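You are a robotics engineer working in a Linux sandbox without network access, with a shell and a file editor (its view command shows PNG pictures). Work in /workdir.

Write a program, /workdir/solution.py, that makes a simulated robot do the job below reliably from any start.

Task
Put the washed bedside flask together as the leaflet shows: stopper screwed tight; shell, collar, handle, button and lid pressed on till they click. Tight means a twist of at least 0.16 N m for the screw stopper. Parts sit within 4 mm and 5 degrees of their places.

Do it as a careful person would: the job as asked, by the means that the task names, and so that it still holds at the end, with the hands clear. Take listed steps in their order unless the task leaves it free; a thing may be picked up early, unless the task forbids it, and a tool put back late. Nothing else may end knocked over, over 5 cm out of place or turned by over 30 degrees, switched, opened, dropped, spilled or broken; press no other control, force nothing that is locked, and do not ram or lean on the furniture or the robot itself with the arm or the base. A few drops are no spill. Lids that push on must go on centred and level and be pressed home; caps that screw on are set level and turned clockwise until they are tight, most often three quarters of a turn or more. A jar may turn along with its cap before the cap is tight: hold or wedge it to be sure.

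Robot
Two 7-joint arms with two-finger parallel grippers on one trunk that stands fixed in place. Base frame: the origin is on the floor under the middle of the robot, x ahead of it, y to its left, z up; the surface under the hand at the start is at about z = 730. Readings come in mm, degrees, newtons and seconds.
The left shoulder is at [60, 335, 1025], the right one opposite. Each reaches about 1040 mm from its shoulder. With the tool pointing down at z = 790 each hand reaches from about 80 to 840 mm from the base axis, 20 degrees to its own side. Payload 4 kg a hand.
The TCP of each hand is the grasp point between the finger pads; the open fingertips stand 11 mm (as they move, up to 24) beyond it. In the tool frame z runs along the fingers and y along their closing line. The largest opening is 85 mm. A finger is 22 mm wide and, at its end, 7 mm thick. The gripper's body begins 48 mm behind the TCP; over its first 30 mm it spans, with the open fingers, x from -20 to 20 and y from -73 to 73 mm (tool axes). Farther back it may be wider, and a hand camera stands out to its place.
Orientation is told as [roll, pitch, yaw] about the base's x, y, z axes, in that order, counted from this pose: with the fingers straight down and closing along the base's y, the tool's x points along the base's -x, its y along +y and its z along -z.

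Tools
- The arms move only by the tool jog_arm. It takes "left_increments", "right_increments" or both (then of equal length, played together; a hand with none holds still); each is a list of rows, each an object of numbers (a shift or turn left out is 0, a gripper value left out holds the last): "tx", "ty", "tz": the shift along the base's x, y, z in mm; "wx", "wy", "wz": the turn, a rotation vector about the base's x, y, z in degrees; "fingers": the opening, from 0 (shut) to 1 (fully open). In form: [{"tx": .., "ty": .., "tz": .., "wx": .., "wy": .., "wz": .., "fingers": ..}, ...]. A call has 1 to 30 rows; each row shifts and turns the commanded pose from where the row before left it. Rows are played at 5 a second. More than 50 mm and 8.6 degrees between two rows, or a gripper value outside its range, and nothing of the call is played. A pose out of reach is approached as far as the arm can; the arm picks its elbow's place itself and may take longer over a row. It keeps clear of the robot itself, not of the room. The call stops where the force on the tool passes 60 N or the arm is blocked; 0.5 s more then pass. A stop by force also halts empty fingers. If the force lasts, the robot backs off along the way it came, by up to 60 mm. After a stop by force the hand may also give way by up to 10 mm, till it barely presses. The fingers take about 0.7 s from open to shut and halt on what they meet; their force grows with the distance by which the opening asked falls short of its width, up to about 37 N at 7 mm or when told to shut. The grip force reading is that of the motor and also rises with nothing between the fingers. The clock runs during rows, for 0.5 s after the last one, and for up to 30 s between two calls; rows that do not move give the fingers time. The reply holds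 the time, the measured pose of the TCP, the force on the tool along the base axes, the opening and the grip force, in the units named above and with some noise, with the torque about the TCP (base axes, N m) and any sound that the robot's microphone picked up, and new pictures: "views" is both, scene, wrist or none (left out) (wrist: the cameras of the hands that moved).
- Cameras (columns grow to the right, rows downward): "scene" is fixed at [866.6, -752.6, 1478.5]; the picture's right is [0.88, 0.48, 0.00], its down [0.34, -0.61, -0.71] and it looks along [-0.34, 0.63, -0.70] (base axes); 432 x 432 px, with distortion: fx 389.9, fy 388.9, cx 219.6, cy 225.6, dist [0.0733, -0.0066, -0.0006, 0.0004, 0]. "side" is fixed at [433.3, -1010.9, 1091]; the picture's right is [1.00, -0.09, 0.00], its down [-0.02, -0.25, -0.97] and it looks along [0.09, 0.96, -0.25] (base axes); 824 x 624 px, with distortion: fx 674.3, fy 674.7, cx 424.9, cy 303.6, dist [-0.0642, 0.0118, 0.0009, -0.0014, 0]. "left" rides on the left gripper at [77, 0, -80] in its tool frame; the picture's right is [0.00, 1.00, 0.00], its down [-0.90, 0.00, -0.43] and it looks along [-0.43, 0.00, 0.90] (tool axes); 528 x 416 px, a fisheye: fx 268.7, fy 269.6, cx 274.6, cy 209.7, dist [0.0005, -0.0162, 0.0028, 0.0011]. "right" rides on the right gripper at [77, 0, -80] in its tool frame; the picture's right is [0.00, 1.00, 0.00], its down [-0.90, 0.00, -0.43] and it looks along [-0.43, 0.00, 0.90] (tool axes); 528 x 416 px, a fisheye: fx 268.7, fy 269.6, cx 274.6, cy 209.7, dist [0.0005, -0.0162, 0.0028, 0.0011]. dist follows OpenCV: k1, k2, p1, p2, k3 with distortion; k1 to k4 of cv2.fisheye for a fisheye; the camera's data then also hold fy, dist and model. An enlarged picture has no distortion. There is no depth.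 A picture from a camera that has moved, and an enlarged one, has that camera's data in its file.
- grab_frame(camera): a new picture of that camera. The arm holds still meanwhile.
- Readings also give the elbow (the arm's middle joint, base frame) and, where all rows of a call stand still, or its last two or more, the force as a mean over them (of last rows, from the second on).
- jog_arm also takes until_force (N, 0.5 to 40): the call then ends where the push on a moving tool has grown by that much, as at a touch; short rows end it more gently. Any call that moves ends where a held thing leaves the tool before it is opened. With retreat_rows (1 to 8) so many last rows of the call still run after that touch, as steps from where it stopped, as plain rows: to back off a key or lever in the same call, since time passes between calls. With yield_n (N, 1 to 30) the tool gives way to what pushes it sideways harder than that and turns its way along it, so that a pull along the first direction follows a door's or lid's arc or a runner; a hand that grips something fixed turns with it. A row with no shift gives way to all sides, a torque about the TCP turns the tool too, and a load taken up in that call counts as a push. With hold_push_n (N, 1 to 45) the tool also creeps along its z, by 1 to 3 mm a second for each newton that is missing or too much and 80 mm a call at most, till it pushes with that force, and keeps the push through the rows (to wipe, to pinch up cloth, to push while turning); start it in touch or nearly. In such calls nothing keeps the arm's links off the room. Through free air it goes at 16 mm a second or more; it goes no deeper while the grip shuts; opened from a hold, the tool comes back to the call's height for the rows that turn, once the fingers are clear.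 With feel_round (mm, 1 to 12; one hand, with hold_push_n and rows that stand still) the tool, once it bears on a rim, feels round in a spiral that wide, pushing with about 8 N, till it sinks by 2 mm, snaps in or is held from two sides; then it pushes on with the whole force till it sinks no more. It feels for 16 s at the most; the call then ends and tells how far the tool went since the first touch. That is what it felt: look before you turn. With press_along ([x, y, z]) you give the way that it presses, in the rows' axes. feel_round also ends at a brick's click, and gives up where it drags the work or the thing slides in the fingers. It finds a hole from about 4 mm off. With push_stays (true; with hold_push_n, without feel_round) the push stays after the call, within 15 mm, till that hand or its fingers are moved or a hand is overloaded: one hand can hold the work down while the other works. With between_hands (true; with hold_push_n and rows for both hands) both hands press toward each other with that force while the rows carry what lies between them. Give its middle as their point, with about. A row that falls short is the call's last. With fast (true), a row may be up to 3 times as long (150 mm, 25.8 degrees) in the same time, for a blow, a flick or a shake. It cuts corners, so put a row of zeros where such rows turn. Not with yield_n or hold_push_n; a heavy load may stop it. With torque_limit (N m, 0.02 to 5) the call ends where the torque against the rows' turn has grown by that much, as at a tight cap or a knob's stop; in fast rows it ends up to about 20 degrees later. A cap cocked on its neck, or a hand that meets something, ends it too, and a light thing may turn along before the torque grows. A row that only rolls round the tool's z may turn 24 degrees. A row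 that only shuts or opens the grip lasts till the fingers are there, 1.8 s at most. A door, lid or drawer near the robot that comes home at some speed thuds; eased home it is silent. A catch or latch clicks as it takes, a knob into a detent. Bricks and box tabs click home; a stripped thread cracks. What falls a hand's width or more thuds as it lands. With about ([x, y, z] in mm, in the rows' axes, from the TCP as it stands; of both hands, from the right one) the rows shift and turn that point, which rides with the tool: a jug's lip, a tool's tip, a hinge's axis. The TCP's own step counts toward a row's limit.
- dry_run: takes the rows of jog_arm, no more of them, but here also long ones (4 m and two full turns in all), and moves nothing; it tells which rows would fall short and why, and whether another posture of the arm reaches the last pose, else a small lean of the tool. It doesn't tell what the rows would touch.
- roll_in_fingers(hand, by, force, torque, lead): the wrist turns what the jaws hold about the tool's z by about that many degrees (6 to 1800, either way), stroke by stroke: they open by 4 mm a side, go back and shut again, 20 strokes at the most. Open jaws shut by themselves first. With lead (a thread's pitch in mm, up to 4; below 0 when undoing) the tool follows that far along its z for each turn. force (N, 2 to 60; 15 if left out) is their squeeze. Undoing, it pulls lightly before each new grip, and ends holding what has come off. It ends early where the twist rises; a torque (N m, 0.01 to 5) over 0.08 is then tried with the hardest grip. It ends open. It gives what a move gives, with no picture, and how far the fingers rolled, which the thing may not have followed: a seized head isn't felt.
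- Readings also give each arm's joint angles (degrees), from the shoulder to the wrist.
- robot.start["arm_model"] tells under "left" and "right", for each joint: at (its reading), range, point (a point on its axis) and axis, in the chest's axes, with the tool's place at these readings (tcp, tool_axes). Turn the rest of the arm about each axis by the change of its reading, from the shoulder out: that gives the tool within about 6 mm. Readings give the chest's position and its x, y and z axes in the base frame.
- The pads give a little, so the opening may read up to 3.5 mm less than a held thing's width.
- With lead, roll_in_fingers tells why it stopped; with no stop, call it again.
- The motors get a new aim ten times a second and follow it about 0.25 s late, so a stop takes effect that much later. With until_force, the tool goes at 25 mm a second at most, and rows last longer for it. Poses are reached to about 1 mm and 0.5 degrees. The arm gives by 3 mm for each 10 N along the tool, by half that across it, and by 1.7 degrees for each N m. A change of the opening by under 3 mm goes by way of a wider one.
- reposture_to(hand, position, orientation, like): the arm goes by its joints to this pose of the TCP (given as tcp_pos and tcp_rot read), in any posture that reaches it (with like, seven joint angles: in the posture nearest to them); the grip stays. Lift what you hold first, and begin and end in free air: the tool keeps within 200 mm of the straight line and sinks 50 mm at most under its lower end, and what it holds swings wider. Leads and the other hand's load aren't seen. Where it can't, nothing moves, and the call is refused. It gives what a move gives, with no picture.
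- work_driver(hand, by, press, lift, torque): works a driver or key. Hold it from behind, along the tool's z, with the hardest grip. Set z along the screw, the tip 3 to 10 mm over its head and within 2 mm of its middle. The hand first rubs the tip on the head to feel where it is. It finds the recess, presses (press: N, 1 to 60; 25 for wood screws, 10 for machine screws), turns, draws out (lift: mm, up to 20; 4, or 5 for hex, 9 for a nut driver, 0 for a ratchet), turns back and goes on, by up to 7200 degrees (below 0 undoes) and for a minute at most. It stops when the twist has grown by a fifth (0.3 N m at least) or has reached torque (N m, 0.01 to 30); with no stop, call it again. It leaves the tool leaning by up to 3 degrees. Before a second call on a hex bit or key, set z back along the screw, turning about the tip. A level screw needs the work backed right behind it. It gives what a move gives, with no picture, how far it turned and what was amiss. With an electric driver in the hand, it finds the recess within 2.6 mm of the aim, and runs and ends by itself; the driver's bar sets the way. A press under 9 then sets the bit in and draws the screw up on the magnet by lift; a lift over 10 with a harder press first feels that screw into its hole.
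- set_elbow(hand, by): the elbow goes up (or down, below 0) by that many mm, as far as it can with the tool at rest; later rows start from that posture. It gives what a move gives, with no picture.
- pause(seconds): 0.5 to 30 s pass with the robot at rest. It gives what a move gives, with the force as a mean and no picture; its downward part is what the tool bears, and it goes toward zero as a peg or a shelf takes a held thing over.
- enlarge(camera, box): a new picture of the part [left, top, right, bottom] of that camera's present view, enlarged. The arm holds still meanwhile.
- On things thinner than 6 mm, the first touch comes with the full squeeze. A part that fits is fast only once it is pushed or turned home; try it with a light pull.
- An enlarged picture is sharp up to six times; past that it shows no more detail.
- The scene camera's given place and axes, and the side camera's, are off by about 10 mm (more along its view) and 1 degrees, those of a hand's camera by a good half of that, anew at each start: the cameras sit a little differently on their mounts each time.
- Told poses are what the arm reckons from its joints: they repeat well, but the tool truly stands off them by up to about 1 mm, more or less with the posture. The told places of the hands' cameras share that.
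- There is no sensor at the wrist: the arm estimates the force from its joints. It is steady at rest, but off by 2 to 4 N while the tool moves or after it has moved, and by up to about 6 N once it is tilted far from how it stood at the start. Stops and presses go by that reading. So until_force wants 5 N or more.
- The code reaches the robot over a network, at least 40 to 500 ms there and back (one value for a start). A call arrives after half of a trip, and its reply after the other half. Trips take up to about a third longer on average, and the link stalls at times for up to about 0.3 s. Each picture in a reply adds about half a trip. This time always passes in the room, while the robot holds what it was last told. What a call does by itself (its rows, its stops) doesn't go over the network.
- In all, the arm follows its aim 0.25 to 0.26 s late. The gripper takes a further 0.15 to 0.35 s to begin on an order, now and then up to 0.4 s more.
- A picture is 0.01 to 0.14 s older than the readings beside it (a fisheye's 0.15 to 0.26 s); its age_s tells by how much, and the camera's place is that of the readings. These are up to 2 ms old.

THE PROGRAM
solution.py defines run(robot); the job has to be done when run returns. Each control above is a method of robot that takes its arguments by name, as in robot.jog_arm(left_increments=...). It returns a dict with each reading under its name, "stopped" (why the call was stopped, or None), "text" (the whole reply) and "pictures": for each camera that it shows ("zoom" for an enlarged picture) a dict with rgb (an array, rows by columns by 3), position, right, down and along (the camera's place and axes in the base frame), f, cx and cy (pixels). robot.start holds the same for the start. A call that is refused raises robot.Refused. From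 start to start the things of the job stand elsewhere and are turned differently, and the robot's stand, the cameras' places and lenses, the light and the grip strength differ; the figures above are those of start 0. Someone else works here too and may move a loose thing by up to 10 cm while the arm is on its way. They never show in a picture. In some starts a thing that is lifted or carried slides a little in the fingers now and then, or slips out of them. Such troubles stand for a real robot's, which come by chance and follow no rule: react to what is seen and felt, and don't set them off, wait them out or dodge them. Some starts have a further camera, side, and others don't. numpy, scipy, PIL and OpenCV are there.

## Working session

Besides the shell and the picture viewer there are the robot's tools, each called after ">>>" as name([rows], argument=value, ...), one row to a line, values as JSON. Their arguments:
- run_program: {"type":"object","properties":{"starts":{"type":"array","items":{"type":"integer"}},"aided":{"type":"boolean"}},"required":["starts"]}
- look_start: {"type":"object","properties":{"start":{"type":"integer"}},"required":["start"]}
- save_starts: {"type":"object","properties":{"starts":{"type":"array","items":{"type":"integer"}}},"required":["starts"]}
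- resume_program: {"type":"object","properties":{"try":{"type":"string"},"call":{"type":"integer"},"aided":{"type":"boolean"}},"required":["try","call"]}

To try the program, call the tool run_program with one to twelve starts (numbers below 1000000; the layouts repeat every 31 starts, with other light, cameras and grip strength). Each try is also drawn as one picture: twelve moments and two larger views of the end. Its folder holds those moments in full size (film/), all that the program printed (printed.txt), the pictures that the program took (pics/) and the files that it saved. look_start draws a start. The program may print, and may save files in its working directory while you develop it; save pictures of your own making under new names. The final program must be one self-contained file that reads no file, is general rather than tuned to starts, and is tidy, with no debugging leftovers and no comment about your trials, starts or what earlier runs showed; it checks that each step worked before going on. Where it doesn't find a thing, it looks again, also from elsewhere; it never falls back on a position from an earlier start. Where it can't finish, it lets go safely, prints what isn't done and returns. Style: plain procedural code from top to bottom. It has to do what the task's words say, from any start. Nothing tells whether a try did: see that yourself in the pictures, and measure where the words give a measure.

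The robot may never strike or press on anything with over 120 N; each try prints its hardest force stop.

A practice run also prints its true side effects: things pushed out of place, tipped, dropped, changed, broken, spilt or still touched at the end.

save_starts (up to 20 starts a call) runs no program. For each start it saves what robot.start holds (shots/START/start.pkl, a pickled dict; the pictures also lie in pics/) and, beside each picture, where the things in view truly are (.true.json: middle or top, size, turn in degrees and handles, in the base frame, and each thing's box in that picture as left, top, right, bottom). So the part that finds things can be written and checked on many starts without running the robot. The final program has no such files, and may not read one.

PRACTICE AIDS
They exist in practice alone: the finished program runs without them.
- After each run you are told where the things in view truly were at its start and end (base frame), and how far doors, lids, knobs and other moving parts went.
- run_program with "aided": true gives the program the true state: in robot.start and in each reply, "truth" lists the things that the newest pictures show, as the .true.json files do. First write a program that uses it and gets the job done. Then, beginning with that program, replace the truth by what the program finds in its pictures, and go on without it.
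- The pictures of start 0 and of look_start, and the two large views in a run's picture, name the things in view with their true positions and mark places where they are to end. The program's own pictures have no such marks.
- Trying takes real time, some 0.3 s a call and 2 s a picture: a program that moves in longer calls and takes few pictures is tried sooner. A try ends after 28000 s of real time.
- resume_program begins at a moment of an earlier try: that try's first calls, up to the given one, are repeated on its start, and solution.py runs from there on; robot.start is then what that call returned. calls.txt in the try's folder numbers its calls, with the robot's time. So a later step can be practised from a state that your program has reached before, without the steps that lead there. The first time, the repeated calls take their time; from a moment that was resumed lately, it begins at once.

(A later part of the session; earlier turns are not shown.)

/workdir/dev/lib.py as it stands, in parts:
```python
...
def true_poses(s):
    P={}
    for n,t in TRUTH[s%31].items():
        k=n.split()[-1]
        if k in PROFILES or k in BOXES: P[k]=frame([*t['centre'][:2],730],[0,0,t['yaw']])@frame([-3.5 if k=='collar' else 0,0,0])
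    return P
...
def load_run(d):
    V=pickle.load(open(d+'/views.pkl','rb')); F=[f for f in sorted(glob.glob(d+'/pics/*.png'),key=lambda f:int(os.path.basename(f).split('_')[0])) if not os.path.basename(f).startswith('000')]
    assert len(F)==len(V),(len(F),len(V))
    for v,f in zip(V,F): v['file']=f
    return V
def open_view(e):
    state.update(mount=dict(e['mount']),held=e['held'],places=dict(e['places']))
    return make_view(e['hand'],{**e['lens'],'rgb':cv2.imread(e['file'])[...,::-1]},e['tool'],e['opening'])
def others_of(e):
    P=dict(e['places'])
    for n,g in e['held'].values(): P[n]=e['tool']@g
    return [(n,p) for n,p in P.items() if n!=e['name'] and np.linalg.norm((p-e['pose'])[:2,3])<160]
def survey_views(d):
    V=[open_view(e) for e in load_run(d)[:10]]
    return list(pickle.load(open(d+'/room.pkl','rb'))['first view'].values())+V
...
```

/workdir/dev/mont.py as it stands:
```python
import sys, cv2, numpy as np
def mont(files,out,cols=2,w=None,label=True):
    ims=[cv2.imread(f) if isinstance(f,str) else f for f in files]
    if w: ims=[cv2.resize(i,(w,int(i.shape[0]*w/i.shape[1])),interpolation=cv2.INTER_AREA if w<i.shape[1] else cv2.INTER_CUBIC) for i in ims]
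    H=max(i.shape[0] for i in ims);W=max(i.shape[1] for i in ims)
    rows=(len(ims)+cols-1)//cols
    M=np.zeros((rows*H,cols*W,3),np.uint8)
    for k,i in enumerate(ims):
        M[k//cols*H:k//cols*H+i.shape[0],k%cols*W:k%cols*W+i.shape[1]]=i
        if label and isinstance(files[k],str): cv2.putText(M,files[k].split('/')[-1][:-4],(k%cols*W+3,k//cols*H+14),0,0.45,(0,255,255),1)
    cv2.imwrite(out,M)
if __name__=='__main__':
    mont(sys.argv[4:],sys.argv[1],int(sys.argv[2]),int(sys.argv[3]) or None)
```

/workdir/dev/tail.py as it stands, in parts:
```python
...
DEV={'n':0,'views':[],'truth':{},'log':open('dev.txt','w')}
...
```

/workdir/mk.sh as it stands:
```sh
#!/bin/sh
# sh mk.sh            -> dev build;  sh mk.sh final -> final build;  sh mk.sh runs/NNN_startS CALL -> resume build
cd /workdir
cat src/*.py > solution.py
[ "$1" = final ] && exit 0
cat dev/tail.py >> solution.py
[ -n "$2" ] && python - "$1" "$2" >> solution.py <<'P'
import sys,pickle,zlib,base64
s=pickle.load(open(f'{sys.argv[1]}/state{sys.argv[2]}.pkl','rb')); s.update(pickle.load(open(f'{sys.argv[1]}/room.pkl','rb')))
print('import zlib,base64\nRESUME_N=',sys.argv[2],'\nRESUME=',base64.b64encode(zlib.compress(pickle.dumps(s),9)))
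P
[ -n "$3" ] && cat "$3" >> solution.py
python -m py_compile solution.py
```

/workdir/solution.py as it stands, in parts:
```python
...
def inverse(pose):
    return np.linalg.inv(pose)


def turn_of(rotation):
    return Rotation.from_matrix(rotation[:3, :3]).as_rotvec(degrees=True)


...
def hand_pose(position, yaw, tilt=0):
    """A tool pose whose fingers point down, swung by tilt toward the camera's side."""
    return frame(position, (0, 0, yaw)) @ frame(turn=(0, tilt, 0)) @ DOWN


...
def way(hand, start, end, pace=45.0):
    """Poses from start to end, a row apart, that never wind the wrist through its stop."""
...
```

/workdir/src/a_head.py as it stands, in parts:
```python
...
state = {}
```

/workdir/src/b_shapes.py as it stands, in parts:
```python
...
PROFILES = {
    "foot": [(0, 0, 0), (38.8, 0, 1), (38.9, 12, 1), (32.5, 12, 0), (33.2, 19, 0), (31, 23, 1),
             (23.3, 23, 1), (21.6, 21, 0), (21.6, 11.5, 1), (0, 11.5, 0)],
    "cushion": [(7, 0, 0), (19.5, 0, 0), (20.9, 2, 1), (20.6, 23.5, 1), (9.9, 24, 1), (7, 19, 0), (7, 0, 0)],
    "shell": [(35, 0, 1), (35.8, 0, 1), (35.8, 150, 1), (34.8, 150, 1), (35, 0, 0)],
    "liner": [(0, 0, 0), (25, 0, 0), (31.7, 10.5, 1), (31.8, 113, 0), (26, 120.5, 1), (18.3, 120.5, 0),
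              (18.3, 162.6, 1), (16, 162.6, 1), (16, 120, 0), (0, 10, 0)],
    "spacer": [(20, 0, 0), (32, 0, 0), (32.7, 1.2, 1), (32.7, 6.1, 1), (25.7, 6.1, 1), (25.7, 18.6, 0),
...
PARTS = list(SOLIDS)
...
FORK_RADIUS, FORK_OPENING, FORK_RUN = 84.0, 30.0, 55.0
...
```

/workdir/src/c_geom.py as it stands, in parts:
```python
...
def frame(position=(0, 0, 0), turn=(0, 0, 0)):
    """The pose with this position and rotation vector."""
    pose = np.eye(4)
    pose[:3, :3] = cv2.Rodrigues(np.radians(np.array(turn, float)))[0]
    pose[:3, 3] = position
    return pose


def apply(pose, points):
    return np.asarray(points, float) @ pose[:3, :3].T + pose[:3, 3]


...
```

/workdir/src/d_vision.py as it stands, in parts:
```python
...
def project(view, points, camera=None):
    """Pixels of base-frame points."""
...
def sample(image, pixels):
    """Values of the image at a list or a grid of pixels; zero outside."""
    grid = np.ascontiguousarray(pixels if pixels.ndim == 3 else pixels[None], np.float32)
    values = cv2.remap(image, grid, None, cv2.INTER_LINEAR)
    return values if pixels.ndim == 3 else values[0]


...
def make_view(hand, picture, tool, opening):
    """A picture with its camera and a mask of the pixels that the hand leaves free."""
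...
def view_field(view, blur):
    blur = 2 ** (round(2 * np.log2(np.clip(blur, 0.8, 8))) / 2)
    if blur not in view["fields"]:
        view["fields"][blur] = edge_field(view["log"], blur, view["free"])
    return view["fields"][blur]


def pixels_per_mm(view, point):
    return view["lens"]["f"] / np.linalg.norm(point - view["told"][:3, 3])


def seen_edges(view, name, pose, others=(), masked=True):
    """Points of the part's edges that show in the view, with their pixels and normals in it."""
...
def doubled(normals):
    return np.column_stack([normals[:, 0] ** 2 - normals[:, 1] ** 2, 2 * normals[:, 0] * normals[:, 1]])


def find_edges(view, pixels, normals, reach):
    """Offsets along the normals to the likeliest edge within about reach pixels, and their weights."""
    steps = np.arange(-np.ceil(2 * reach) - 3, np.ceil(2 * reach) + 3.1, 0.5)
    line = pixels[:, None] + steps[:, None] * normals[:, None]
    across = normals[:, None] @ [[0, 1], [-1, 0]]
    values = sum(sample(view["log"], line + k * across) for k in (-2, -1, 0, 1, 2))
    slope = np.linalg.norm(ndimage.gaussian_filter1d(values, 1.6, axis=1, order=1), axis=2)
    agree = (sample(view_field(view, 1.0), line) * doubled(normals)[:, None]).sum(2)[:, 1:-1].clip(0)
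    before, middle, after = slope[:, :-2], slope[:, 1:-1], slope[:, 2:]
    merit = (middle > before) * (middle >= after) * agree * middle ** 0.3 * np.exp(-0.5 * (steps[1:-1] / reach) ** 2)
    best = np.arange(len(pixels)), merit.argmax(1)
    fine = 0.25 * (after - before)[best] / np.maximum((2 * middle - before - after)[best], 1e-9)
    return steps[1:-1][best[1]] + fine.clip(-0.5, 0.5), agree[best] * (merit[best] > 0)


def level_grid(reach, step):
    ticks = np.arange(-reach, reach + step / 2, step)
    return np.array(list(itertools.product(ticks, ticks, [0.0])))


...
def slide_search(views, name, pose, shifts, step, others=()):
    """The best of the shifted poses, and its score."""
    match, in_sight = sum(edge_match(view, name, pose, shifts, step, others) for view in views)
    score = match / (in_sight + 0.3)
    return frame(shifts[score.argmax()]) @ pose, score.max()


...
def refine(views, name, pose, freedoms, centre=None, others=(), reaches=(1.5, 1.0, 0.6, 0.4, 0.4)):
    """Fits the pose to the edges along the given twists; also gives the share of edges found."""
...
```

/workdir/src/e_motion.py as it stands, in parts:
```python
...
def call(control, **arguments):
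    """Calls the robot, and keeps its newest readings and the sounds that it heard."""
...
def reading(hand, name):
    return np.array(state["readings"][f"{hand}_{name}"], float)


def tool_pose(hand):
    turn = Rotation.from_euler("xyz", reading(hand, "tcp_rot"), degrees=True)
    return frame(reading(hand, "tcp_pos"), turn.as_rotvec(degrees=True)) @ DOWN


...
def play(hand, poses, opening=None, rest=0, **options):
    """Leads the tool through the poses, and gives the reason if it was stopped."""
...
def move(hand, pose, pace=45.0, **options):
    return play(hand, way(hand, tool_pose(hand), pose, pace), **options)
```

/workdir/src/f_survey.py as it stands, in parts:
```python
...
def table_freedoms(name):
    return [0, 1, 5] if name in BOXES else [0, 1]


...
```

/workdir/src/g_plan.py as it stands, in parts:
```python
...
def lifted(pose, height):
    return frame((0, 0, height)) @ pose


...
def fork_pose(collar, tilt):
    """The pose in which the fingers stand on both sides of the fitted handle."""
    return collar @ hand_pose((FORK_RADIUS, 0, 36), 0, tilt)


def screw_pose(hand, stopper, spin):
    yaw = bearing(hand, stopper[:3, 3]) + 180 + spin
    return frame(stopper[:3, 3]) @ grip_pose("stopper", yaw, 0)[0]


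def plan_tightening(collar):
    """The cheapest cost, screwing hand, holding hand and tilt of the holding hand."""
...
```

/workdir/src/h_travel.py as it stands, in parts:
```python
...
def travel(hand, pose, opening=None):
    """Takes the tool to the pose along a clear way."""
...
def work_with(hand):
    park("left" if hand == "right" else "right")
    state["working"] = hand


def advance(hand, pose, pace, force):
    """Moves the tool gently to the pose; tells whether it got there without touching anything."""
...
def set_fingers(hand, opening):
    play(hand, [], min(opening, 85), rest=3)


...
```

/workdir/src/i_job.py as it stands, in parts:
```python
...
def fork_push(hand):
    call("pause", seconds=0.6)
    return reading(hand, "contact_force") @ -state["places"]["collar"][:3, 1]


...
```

```bash
cd /workdir && sed -E 's/J \[[^]]*\]//' runs/020_start29/dev.txt | cut -c1-170 | sed -n '3,24p'; sed -E 's/J \[[^]]*\]//' runs/019_start29/dev.txt | cut -c1-170 | sed -n '6,16p'
```

```text
[310 546s]     jog l 15 {'until_force': 9} [386.1, 2.8, 996.4] [0.0, -0.2, 56.3] F [-0.4, -0.9, 0.3] Tz 0.06 op 24.0 0.1  stopped in row 12 (left hand): the force on the 
[311 548s]     jog l 7 {'until_force': 9} [385.7, 2.8, 996.4] [0.0, -0.2, 56.3] F [-0.4, -0.9, 0.8] Tz 0.13 op 24.0 0.1  stopped in row 4 (left hand): the force on the to
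[312 548s]     jog l 1  [385.7, 2.8, 996.3] [0.0, -0.2, 56.3] F [-0.4, -0.4, 2.9] Tz 0.11 op 24.0 0.6 
[313 549s]     jog l 1  [385.6, 2.9, 996.3] [-0.1, -0.1, 56.3] F [-1.0, 0.2, 6.7] Tz 0.07 op 24.0 0.5 
[314 550s]     jog l 1  [385.6, 2.8, 996.3] [-0.1, -0.1, 56.3] F [-0.8, -0.3, 10.6] Tz 0.07 op 24.3 0.7 
[315 551s]     jog l 1  [385.8, 2.4, 996.2] [-0.1, -0.2, 56.3] F [-1.1, 0.8, 14.2] Tz 0.11 op 24.3 1.9 
[316 552s]     jog l 1  [385.8, 2.4, 996.2] [-0.1, -0.2, 56.3] F [-1.2, 1.6, 17.2] Tz 0.06 op 24.3 2.2 
[317 553s]     jog l 1  [386.0, 2.0, 996.2] [-0.1, -0.2, 56.3] F [-1.1, 2.3, 20.6] Tz 0.07 op 25.0 2.1 
[318 554s]     jog l 1  [386.1, 1.7, 996.1] [-0.1, -0.2, 56.3] F [-1.9, 2.3, 24.6] Tz 0.04 op 25.0 2.7 
[319 555s]     jog l 1  [386.0, 1.6, 996.1] [-0.1, -0.2, 56.3] F [-2.0, 3.4, 28.1] Tz 0.05 op 25.3 2.7 
[320 556s]     jog l 1  [385.9, 1.7, 996.0] [-0.2, -0.2, 56.3] F [-2.1, 2.9, 31.9] Tz 0.06 op 25.6 4.1 
[321 557s]     jog l 1  [385.8, 1.6, 996.0] [-0.3, -0.2, 56.3] F [-2.6, 3.4, 35.0] Tz 0.11 op 25.9 4.9 
[322 558s]     jog l 1  [386.0, 1.2, 996.0] [-0.2, -0.3, 56.2] F [-1.6, 2.8, 38.4] Tz 0.08 op 25.0 4.0 
[323 559s]     jog l 1  [386.5, 0.9, 996.0] [-0.1, -0.2, 56.2] F [-2.6, 3.0, 42.2] Tz 0.12 op 25.0 4.2 
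[324 561s]     jog l 6  [385.1, 3.8, 997.7] [0.0, -0.2, 56.2] F [-0.1, -1.3, 0.2] Tz 0.08 op 27.2 0.1  stopped in row 5 (left hand): the held thing left the tool; the com
[325 565s]     jog l 16  [449.5, 450.7, 1059.3] [0.0, 0.0, 118.3] F [-0.9, -2.0, 0.1] Tz 0.14 op 24.3 0.0 
[326 571s]     jog r 30  [387.3, -140.4, 997.0] [-18.7, 71.4, -109.8] F [1.4, -1.6, 2.4] Tz 0.14 op 85.1 0.0 
[327 572s]     jog r 1  [385.4, -130.3, 994.5] [-0.2, 74.8, -90.3] F [0.2, 0.2, 3.4] Tz -0.14 op 85.1 0.0 
[328 575s]     jog r 6  [384.8, -73.3, 857.5] [-0.3, 75.2, -90.3] F [0.2, -0.9, 1.5] Tz -0.09 op 85.1 0.2 
[329 578s]     jog r 15 {'until_force': 10} [385.7, -1.9, 838.1] [-0.3, 75.2, -90.2] F [1.0, 0.1, 1.9] Tz 0.0 op 85.1 0.0 
[330 580s]     jog r 3  [385.6, -2.2, 838.5] [0.4, 75.0, -89.6] F [0.9, -0.5, 3.2] Tz 0.05 op 71.0 24.4  heard: snap
[331 582s]     jog r 7  [385.3, -0.7, 843.4] [0.5, 74.9, -89.5] F [-1.2, 1.6, -4.7] Tz -0.33 op 71.0 24.7 
[313 549s]     jog l 1  [385.5, 2.7, 996.3] [-0.1, -0.2, 56.3] F [-1.5, 0.2, 6.6] Tz 0.08 op 24.3 0.9 
[314 550s]     jog l 1  [385.6, 2.4, 996.3] [-0.1, -0.2, 56.3] F [-1.7, 0.7, 10.7] Tz 0.07 op 24.3 1.0 
[315 551s]     jog l 1  [385.5, 2.5, 996.2] [-0.1, -0.2, 56.3] F [-1.1, 0.6, 14.0] Tz 0.1 op 24.3 1.8 
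[316 552s]     jog l 1  [385.5, 2.5, 996.2] [-0.2, -0.2, 56.3] F [-1.2, 1.1, 17.2] Tz 0.11 op 24.3 1.3 
[317 553s]     jog l 1  [385.6, 2.3, 996.2] [-0.2, -0.2, 56.3] F [-0.9, 1.8, 20.6] Tz 0.11 op 25.0 2.0 
[318 554s]     jog l 1  [385.8, 1.9, 996.0] [-0.1, -0.2, 56.3] F [-1.0, 2.6, 24.4] Tz 0.1 op 25.0 2.5 
[319 554s]     jog l 1  [386.0, 1.6, 996.0] [-0.1, -0.2, 56.3] F [-2.1, 3.0, 27.9] Tz 0.08 op 25.3 3.2 
[320 556s]     jog l 1  [385.9, 1.7, 995.9] [-0.2, -0.2, 56.3] F [-1.7, 2.8, 31.7] Tz 0.09 op 25.6 3.6 
[321 557s]     jog l 1  [386.9, 0.8, 996.4] [0.1, -0.2, 56.3] F [-1.4, -0.7, 2.3] Tz 0.2 op 24.0 0.7  stopped in row 1 (left hand): the held thing left the tool; the comm
[322 558s]     jog l 1  [386.6, 1.1, 996.3] [0.0, -0.2, 56.3] F [-1.1, -0.3, 4.0] Tz 0.16 op 24.0 0.4 
[323 558s]     jog l 1  [386.7, 1.0, 996.3] [-0.1, -0.2, 56.3] F [-1.3, -0.3, 7.3] Tz 0.17 op 24.3 1.3 
```

```bash
cd /workdir
cat > dev/f2.py <<'E'

def tz(*ns):
    call('grab_frame',camera='scene'); return [(n,DEV['truth'][n]['foot_top_z'][0],DEV['truth'][n]['yaw']) for n in ns if n in DEV['truth']]
def assemble():
    cost, turner, holder, tilt = plan_tightening(state["places"]["collar"])
    work_with(turner); h=turner
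    travel(turner, lifted(screw_pose(turner, state["places"]["stopper"], 60), 42), 62)
    fork = fork_pose(state["places"]["collar"], tilt)
    travel(holder, fork @ frame((0, 0, -FORK_RUN)), FORK_OPENING + 20)
    advance(holder, fork, 5, 10); set_fingers(holder, FORK_OPENING)
    for s in (.5,.5,.5,2,2,2): call('pause',seconds=s); print(s,reading(holder,'contact_force'),reading(holder,'ft_torque')*10)
    state['sounds']=[]
    move(turner, screw_pose(turner, state["places"]["stopper"], 60),10,rest=2)
    for i in range(2):
        r=call('roll_in_fingers',hand=turner,by=720,force=30,torque=.3,lead=4)
        print(r['t'],[l for l in r['text'].split('\n') if not l.startswith(('left','right','chest'))],r[h+'_joint angles'],reading(h,'tcp_pos'),tz('stopper','collar','foot'),fork_push(holder))
    set_fingers(holder,60); set_fingers(h,0); P=tool_pose(h)
    for i in range(7): play(h,[lifted(tool_pose(h),-1)])
    for i in range(14):
        call('pause',seconds=1); print(reading(h,'tcp_pos'),reading(h,'contact_force'),reading(h,'ft_torque')*10,state['sounds'])
        if 'pop' in state['sounds']: break
        play(h,[frame((.3,0,0))@tool_pose(h)])
E
sh mk.sh runs/016_start29 227 dev/f2.py
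```

```text
(no output)
```

>>> resume_program(try="016_start29", call=226, aided=true)

```text
start 29: the program ran to its end; ended at 552 s after 50 calls; force stops 0; side effects: vac stopper is still touched; picture: runs/021_start29/film.png
truly, at the start (base frame, mm): flask foot middle [384.0, 3.0, 741.0], turned -153.0 degrees; rubber cushion middle [427.0, 254.0, 742.0], turned 176.0 degrees; glass liner middle [387.0, -184.0, 811.0], turned -94.0 degrees; cork spacer middle [457.0, 170.0, 740.0], turned 158.0 degrees; neck seal middle [547.0, 198.0, 737.0], turned 103.0 degrees; tea strainer middle [352.0, -90.0, 764.0], turned 87.0 degrees; steel shell middle [557.0, 107.0, 805.0], turned -81.0 degrees; spout collar middle [571.0, -255.0, 762.0], turned 96.0 degrees; flask handle middle [503.0, -68.0, 788.0], turned -90.0 degrees; screw stopper middle [626.0, -154.0, 747.0], turned -100.0 degrees; pour button middle [376.0, 196.0, 741.0], turned 91.0 degrees; steel lid middle [327.0, -335.0, 753.0], turned 50.0 degrees; shampoo bottle middle [490.0, -455.0, 794.0], turned -85.0 degrees; leaflet middle [786.0, -46.0, 863.0], turned -92.0 degrees; shower gel bottle middle [360.0, -450.0, 794.0], turned -87.0 degrees; drip dish middle [585.0, -515.0, 739.0], turned -88.0 degrees
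truly, at the end (base frame, mm): flask foot middle [377.0, -8.0, 741.0], turned -163.0 degrees; rubber cushion middle [377.0, -8.0, 754.0], turned 136.0 degrees; glass liner middle [378.0, -7.0, 847.0], turned -89.0 degrees; cork spacer middle [378.0, -8.0, 897.0], turned 148.0 degrees; neck seal middle [378.0, -8.0, 925.0], turned 66.0 degrees; tea strainer middle [378.0, -8.0, 922.0], turned 93.0 degrees; steel shell middle [378.0, -8.0, 817.0], turned -107.0 degrees; spout collar middle [375.0, -6.0, 914.0], turned 140.0 degrees; flask handle middle [329.0, 32.0, 865.0], turned 140.0 degrees; screw stopper middle [378.0, -8.0, 955.0], turned 100.0 degrees; pour button middle [376.0, 196.0, 741.0], turned 91.0 degrees; steel lid middle [327.0, -335.0, 753.0], turned 50.0 degrees; leaflet middle [786.0, -46.0, 863.0], turned -92.0 degrees
0.5 [-1.6  0.3 -0.6] [-0.7 -0.9  1.1]
0.5 [-1.1 -0.3 -0.3] [ 0.1 -0.3  1.5]
0.5 [-1.2 -0.4 -0.3] [0.  0.  1.3]
2 [-1.  -0.7  0.7] [0.9 0.9 1.6]
2 [-1.3 -0.8  1.6] [1.9 2.2 2. ]
2 [-0.4 -0.5  1.3] [1.2 2.2 1.7]
494.9 ['t: 494.9', 'fingers rolled: 540.0', 'strokes: 5', 'stopped: the twist at the wrist rose to the torque asked for'] [23.3, 27.8, -33.5, 88.0, 15.6, 69.0, 57.4] [382.3   1.9 978. ] [('stopper', 938.0, 106.0), ('collar', 882.0, 146.0), ('foot', 730.0, -157.0)] 0.8816695743853415
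509.4 ['t: 509.4', 'fingers rolled: 2.0', 'strokes: 2', 'stopped: the twist at the wrist rose to the torque asked for'] [21.6, 28.3, -36.3, 88.1, 16.9, 69.0, 67.4] [381.1   0.5 978.6] [('stopper', 938.0, 100.0), ('collar', 882.0, 140.0), ('foot', 730.0, -163.0)] -1.3650943888155647
[381.4   0.1 978.4] [-0.1 -0.3 14.1] [1.8 2.4 0.8] []
[381.4   0.1 978.4] [-0.3 -0.4 13.8] [1.8 2.  0.6] []
[381.4   0.1 978.4] [ 0.2 -0.1 14.6] [1.1 2.5 0.7] []
[381.9  -0.1 978.4] [-0.8  0.3 14.5] [0.9 3.1 0.2] []
[381.9  -0.2 978.4] [-1.1  0.1 14.3] [1.  2.7 0.3] []
[382.   -0.2 978.4] [-1.3  0.2 13.8] [0.7 2.2 0.1] []
[382.   -0.2 978.4] [-0.7  0.  13.9] [1.1 2.7 0. ] []
[382.7  -0.5 978.5] [-1.7 -0.1 14.3] [1.7 2.5 0.1] []
[382.7  -0.6 978.5] [-1.5 -0.2 14.4] [1.6 2.8 0.4] []
[382.8  -0.6 978.5] [-1.5 -0.4 14.2] [1.5 2.3 0.6] []
[383.1  -0.8 978.4] [-1.8  0.3 14.2] [1.2 2.5 0.3] []
[383.5  -0.7 978.2] [-2.   0.4 13.7] [0.1 3.5 0.7] ['pop']
```

```bash
cd /workdir
cat src/*.py > solution.py; cat >> solution.py <<'E'

def run(robot):
    import pickle
    state.update(robot=robot,readings=robot.start,sounds=[]); h='left'; A=tool_pose(h); L=[]; rng=np.random.default_rng(0)
    def go(poses,tag,rest=2):
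        nonlocal A
        poses=[A,*poses]; rows=[dict(zip(("tx","ty","tz","wx","wy","wz"),map(float,[*(b[:3,3]-a[:3,3]),*turn_of(b@inverse(a))]))) for a,b in zip(poses,poses[1:])]+[{'tx':0.}]*rest
        call('jog_arm',left_increments=rows); A=poses[-1]; T=tool_pose(h); L.append((tag,np.r_[(T-A)[:3,3],turn_of(T@inverse(A))],reading(h,'joint angles')))
    P=hand_pose((450,100,1000),80); go(way(h,A,P),'long'); go([],'still')
    for i in range(14): go([frame((.2,0,0))@A],'x',0)
    for i in range(14): go([A@frame(turn=(0,.1,0))],'p',0)
    for i in range(8):
        Q=hand_pose(P[:3,3]+rng.uniform(-50,50,3)+[0,0,40],100+rng.uniform(-20,20)); go(way(h,A,Q),'jump')
        go(way(h,A,lifted(A,-18),20),'d20'); go(way(h,A,lifted(A,-20),3.5),'d3',0); go(way(h,A,lifted(A,-6),1),'d1',0)
    pickle.dump(L,open('L.pkl','wb'))
E
```

```text
(no output)
```

>>> run_program(starts=[29], aided=true)

```text
start 29: the program ran to its end; ended at 86 s after 62 calls; force stops 0; side effects: none; picture: runs/022_start29/film.png
truly, at the start (base frame, mm): flask foot middle [384.0, 3.0, 741.0], turned -153.0 degrees; rubber cushion middle [427.0, 254.0, 742.0], turned 176.0 degrees; glass liner middle [387.0, -184.0, 811.0], turned -94.0 degrees; cork spacer middle [457.0, 170.0, 740.0], turned 158.0 degrees; neck seal middle [547.0, 198.0, 737.0], turned 103.0 degrees; tea strainer middle [352.0, -90.0, 764.0], turned 87.0 degrees; steel shell middle [557.0, 107.0, 805.0], turned -81.0 degrees; spout collar middle [571.0, -255.0, 762.0], turned 96.0 degrees; flask handle middle [503.0, -68.0, 788.0], turned -90.0 degrees; screw stopper middle [626.0, -154.0, 747.0], turned -100.0 degrees; pour button middle [376.0, 196.0, 741.0], turned 91.0 degrees; steel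 lid middle [327.0, -335.0, 753.0], turned 50.0 degrees; shampoo bottle middle [490.0, -455.0, 794.0], turned -85.0 degrees; leaflet middle [786.0, -46.0, 863.0], turned -92.0 degrees; shower gel bottle middle [360.0, -450.0, 794.0], turned -87.0 degrees; drip dish middle [585.0, -515.0, 739.0], turned -88.0 degrees
truly, at the end (base frame, mm): flask foot middle [384.0, 3.0, 741.0], turned -153.0 degrees; rubber cushion middle [427.0, 254.0, 742.0], turned 176.0 degrees; glass liner middle [387.0, -184.0, 811.0], turned -94.0 degrees; cork spacer middle [457.0, 170.0, 740.0], turned 158.0 degrees; neck seal middle [547.0, 198.0, 737.0], turned 103.0 degrees; tea strainer middle [352.0, -90.0, 764.0], turned 87.0 degrees; steel shell middle [557.0, 107.0, 805.0], turned -81.0 degrees; spout collar middle [571.0, -255.0, 762.0], turned 96.0 degrees; flask handle middle [503.0, -68.0, 788.0], turned -90.0 degrees; screw stopper middle [626.0, -154.0, 747.0], turned -100.0 degrees; pour button middle [376.0, 196.0, 741.0], turned 91.0 degrees; steel lid middle [327.0, -335.0, 753.0], turned 50.0 degrees; shampoo bottle middle [490.0, -455.0, 794.0], turned -85.0 degrees; leaflet middle [786.0, -46.0, 863.0], turned -92.0 degrees; shower gel bottle middle [360.0, -450.0, 794.0], turned -87.0 degrees; drip dish middle [585.0, -515.0, 739.0], turned -88.0 degrees
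```

```bash
cd /workdir && python - <<'E'
import pickle,numpy as np
np.set_printoptions(precision=1,suppress=True,linewidth=170)
for t,e,j in pickle.load(open('runs/022_start29/L.pkl','rb')): print(t,e)
E
```

```text
long [ 0.1  0.5  0.   0.2  0.1 -0.1]
still [ 0.1  0.5 -0.1  0.2  0.1 -0.1]
x [-0.1  0.5 -0.1  0.2  0.1 -0.1]
x [-0.3  0.5 -0.1  0.2  0.1 -0.1]
x [-0.5  0.5 -0.1  0.2  0.1 -0.1]
x [-0.7  0.5 -0.1  0.2  0.1 -0.1]
x [-0.9  0.5 -0.1  0.2  0.1 -0.1]
x [ 0.4 -0.1  0.1  0.2  0.1 -0.1]
x [ 0.2  0.   0.1  0.2  0.1 -0.1]
x [ 0.   0.   0.1  0.2  0.1 -0.1]
x [-0.2  0.   0.1  0.2  0.1 -0.1]
x [-0.4  0.   0.1  0.2  0.1 -0.1]
x [-0.6  0.   0.1  0.2  0.1 -0.1]
x [ 0.2  0.9  0.1  0.2  0.1 -0.1]
x [-0.1  0.8  0.1  0.2  0.1 -0.1]
x [-0.3  0.8  0.1  0.2  0.1 -0.1]
p [-0.3  0.8  0.1  0.3  0.  -0.1]
p [-0.2  0.   0.  -0.1  0.1 -0.1]
p [ 0.1  0.3  0.   0.1  0.1 -0.1]
p [ 0.   0.3  0.   0.2  0.1 -0.1]
p [ 0.   0.3  0.   0.3  0.  -0.1]
p [ 0.   0.3  0.   0.4  0.  -0.1]
p [ 0.1  0.4 -0.1 -0.2  0.1 -0.1]
p [ 0.1  0.4  0.  -0.1  0.1 -0.1]
p [ 0.1  0.4  0.   0.   0.1 -0.1]
p [ 0.1  0.4  0.   0.1  0.1 -0.1]
p [ 0.1  0.4  0.   0.2  0.1 -0.1]
p [ 0.1  0.5  0.   0.3  0.  -0.1]
p [ 0.1  0.5  0.   0.4  0.  -0.1]
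p [ 0.   0.4  0.  -0.2  0.1 -0.1]
jump [ 0.1  0.6 -0.1 -0.2  0.1 -0.3]
d20 [ 0.   0.2  0.1 -0.2  0.  -0.3]
d3 [ 0.   0.4 -0.2 -0.2  0.1 -0.3]
d1 [-0.2  0.3  0.3 -0.2  0.1 -0.3]
jump [-0.3  0.4 -0.2  0.1 -0.1  0.1]
d20 [-0.1  0.5 -1.   0.1  0.   0.1]
d3 [-0.3  0.5 -0.6  0.2  0.1  0.1]
d1 [-0.2  0.2 -0.4  0.1 -0.1  0.1]
jump [ 0.2  0.5 -0.4 -0.2  0.   0.1]
d20 [-0.3  0.9 -0.6 -0.2  0.   0.1]
d3 [-0.3  0.7 -0.7 -0.2  0.1  0.1]
d1 [-0.4  0.6 -0.5 -0.2  0.   0.1]
jump [-0.1  0.  -0.7  0.   0.2  0.1]
d20 [ 0.7  0.6 -0.9  0.   0.2  0.1]
d3 [ 0.5  0.7 -0.7  0.1  0.2  0.1]
d1 [ 0.6  0.7 -0.7  0.1  0.2  0.1]
jump [ 0.1  1.2 -0.8 -0.3 -0.  -0.1]
d20 [ 0.2  0.6 -1.  -0.2 -0.  -0.1]
d3 [ 0.4  0.8 -0.6 -0.2 -0.  -0.1]
d1 [-0.1  0.7 -0.5 -0.2 -0.  -0.1]
jump [ 0.2  0.8 -0.5 -0.1  0.1 -0.1]
d20 [ 0.3  1.  -1.3 -0.   0.1 -0.1]
d3 [ 0.6  0.9 -0.8 -0.   0.1 -0.1]
d1 [ 0.6  1.4 -1.  -0.   0.1 -0.1]
jump [ 0.2  0.5 -1.   0.  -0.1 -0.1]
d20 [ 0.3  0.1 -0.6  0.  -0.1 -0.1]
d3 [ 0.5  1.1 -1.   0.1 -0.  -0.1]
d1 [ 0.7  0.4 -1.3  0.1 -0.  -0.1]
jump [ 0.2  0.7 -0.5 -0.1  0.2  0.1]
d20 [ 0.5  0.6 -0.7 -0.1  0.2  0.1]
d3 [-0.1  0.9 -1.  -0.1  0.3  0.1]
d1 [ 0.2  0.7 -1.1 -0.1  0.2  0.1]
```

```bash
cd /workdir
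cat > dev/r1.py <<'E'
exec(open('/workdir/dev/lib.py').read())
import collections
S=collections.defaultdict(lambda:[[],[],[]])
def acc(v,n,p,others,k):
    pts,px,nr=seen_edges(v,n,p,others)
    if len(pts)<8 or n=='handle': return
    sc=pixels_per_mm(v,pts.mean(0)); w=max((.4 if k else 1)*sc,1); off,wt=find_edges(v,px,nr,w); L=apply(inverse(p),pts); r=np.hypot(*L.T[:2])
    out=np.sign(((project(v,apply(p,L*[1.01,1.01,1]))-px)*nr).sum(1))
    for ri,zi,o,q,sg in zip(r,L[:,2],off,wt,out):
        key=[(a,b) for a,b,c in PROFILES[n] if abs(a-ri)<.01 and abs(b-zi)<.01]; key=key[0] if key else ('side',0)
        S[n,key][k].append(abs(o)<.9*w and q>.25)
        if k and q>.25: S[n,key][2].append(o*sg/sc)
for s in (29,0,5):
    d=f'runs/016_start{s}'; R=load_run(d); V=survey_views(d); state['mount']=R[-1]['mount']; P=true_poses(s)
    V=[make_view(v['hand'],v['lens'],v['tool'],v['opening']) for v in V]
    for n in PARTS:
        p,_=refine(V,n,P[n],np.eye(6)[table_freedoms(n)],reaches=(2,1,1))
        for v in V: acc(v,n,p,[],0)
    for e in R:
        if e['name']:
            v=open_view(e); o=others_of(e); p=slide_search([v],e['name'],e['pose'],level_grid(4,.5),.7,o)[0]; p,_=refine([v],e['name'],p,np.eye(6)[:3],others=o); acc(v,e['name'],p,o,1)
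for n in PROFILES:
    print(n,' '.join(f"{k[0]},{k[1]}:{100*np.mean(x[0] or [0]):.0f}/{100*np.mean(x[1] or [0]):.0f}{np.median(x[2] or [0]):+.1f}" for (m,k),x in S.items() if m==n))
E
python dev/r1.py
```

```text
foot 38.8,0:64/77-0.2 38.9,12:79/99+0.0 31,23:49/85+0.0 23.3,23:82/96-0.0 21.6,11.5:67/79+0.0 side,0:71/80-0.1
cushion 20.9,2:72/97-0.1 20.6,23.5:79/71-0.1 9.9,24:54/93+0.0 side,0:97/92+0.2
shell 35.8,0:52/93+0.1 35.8,150:40/76-0.0 34.8,150:60/83-0.1 side,0:46/86+0.1 35,0:32/10-0.7
liner 31.7,10.5:56/87-0.2 26,120.5:48/87-0.0 18.3,162.6:19/93-0.1 16,162.6:65/94+0.1 side,0:35/68+0.1
spacer 32.7,1.2:94/99-0.0 32.7,6.1:81/88-0.0 25.7,6.1:39/91+0.1 25.1,19.5:57/93-0.0 19.9,19.5:86/99+0.0 side,0:65/91+0.1
seal 22.8,0:77/99-0.0 21.8,14.5:66/91-0.0 15.7,14.5:65/99+0.1 side,0:85/100-0.1
collar side,0:46/87+0.0 38.8,0:67/86-0.0 28.8,63.6:36/89-0.0 24.9,63.6:61/97+0.0 16.4,55.6:52/84+0.0
strainer 14.6,2.3:85/77+0.1 18.8,50:47/96-0.0 17.6,67.6:33/99-0.0 12.8,67.6:69/99-0.0 side,0:90/92-0.0
stopper 22.9,1.4:44/99-0.0 21.8,34:91/86-0.0 9,34:63/90+0.1 side,0:51/99+0.0
button 10.8,9.6:77/100+0.0 9.1,22:56/92+0.0 side,0:85/90-0.0 7.1,1:57/100+0.0
lid 28.9,0:50/95+0.0 29,44.7:44/88-0.0 27,47:55/97-0.0 side,0:27/96+0.1 18.4,47:0/92+0.1 16,47:0/90-0.1
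```

```bash
cd /workdir && python - <<'E'
p='src/b_shapes.py'; s=open(p).read()
s=s.replace('"shell": [(35, 0, 1)','"shell": [(35, 0, 0)').replace('(18.3, 162.6, 1)','(18.3, 162.6, 2)')
open(p,'w').write(s)
p='src/d_vision.py'; s=open(p).read()
s=s.replace('''def find_edges(view, pixels, normals, reach):
    """Offsets along the normals to the likeliest edge within about reach pixels, and their weights."""
''','''def find_edges(view, pixels, normals, reach):
    """Offsets along the normals to the likeliest edge within about reach pixels, and their weights."""
    blurs = [1.0] if view["lens"].get("model") == "fisheye" else BL
''')
s=s.replace('''line + k * across) for k in (-2, -1, 0, 1, 2))''','''line + k * across) for k in range(-2 * len(blurs), 2 * len(blurs) + 1))''')
s=s.replace('''    agree = (sample(view_field(view, 1.0), line) * doubled(normals)[:, None]).sum(2)[:, 1:-1].clip(0)
''','''    agree = np.max([(sample(view_field(view, blur), line[:, 1:-1]) * doubled(normals)[:, None]).sum(2)
                    for blur in blurs], 0).clip(0)
''')
open(p,'w').write(s)
E
cat > dev/r2.py <<'E'
exec(open('/workdir/dev/lib.py').read())
R=[e for s in (29,0,5) for e in load_run(f'runs/016_start{s}') if e['name']]
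for BL in ([1.],[1.,2.]):
    T=[];F=[]
    for i,e in enumerate(R):
        v=open_view(e); o=others_of(e)
        def f(n,p):
            p=slide_search([v],n,p,level_grid(14,2),2,o)[0]; p,sc=slide_search([v],n,p,level_grid(2,.5),.7,o); return refine([v],n,p,np.eye(6)[table_freedoms(n)],others=o)[1],sc
        T.append((*f(e['name'],e['pose']),e['name']))
        if e['by'][-2]=='take' and i%2:
            F+=[(*f(n,e['pose']),n+'/'+e['name']) for n in PARTS if n!=e['name']]
    print(BL,[f'{a:.2f},{b:.2f} {n}' for a,b,n in sorted(T)[:8]]); print([f'{a:.2f},{b:.2f} {n}' for a,b,n in sorted(F)[-8:]])
E
python dev/r2.py
```

```text
[1.0] ['0.29,0.27 shell', '0.44,0.31 shell', '0.50,0.35 stopper', '0.51,0.31 shell', '0.53,0.42 cushion', '0.56,0.31 liner', '0.60,0.33 seal', '0.60,0.40 handle']
['0.51,0.29 lid/foot', '0.51,0.26 lid/foot', '0.52,0.28 stopper/spacer', '0.55,0.31 button/cushion', '0.55,0.28 stopper/foot', '0.60,0.21 liner/lid', '0.63,0.30 seal/cushion', '0.65,0.29 seal/cushion']
[1.0, 2.0] ['0.40,0.27 shell', '0.44,0.31 shell', '0.53,0.35 stopper', '0.53,0.42 cushion', '0.53,0.31 shell', '0.56,0.31 liner', '0.59,0.42 seal', '0.60,0.33 seal']
['0.54,0.23 seal/stopper', '0.54,0.26 lid/foot', '0.54,0.28 stopper/foot', '0.55,0.31 button/cushion', '0.55,0.22 shell/lid', '0.63,0.30 seal/cushion', '0.64,0.29 seal/cushion', '0.66,0.21 liner/lid']
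```

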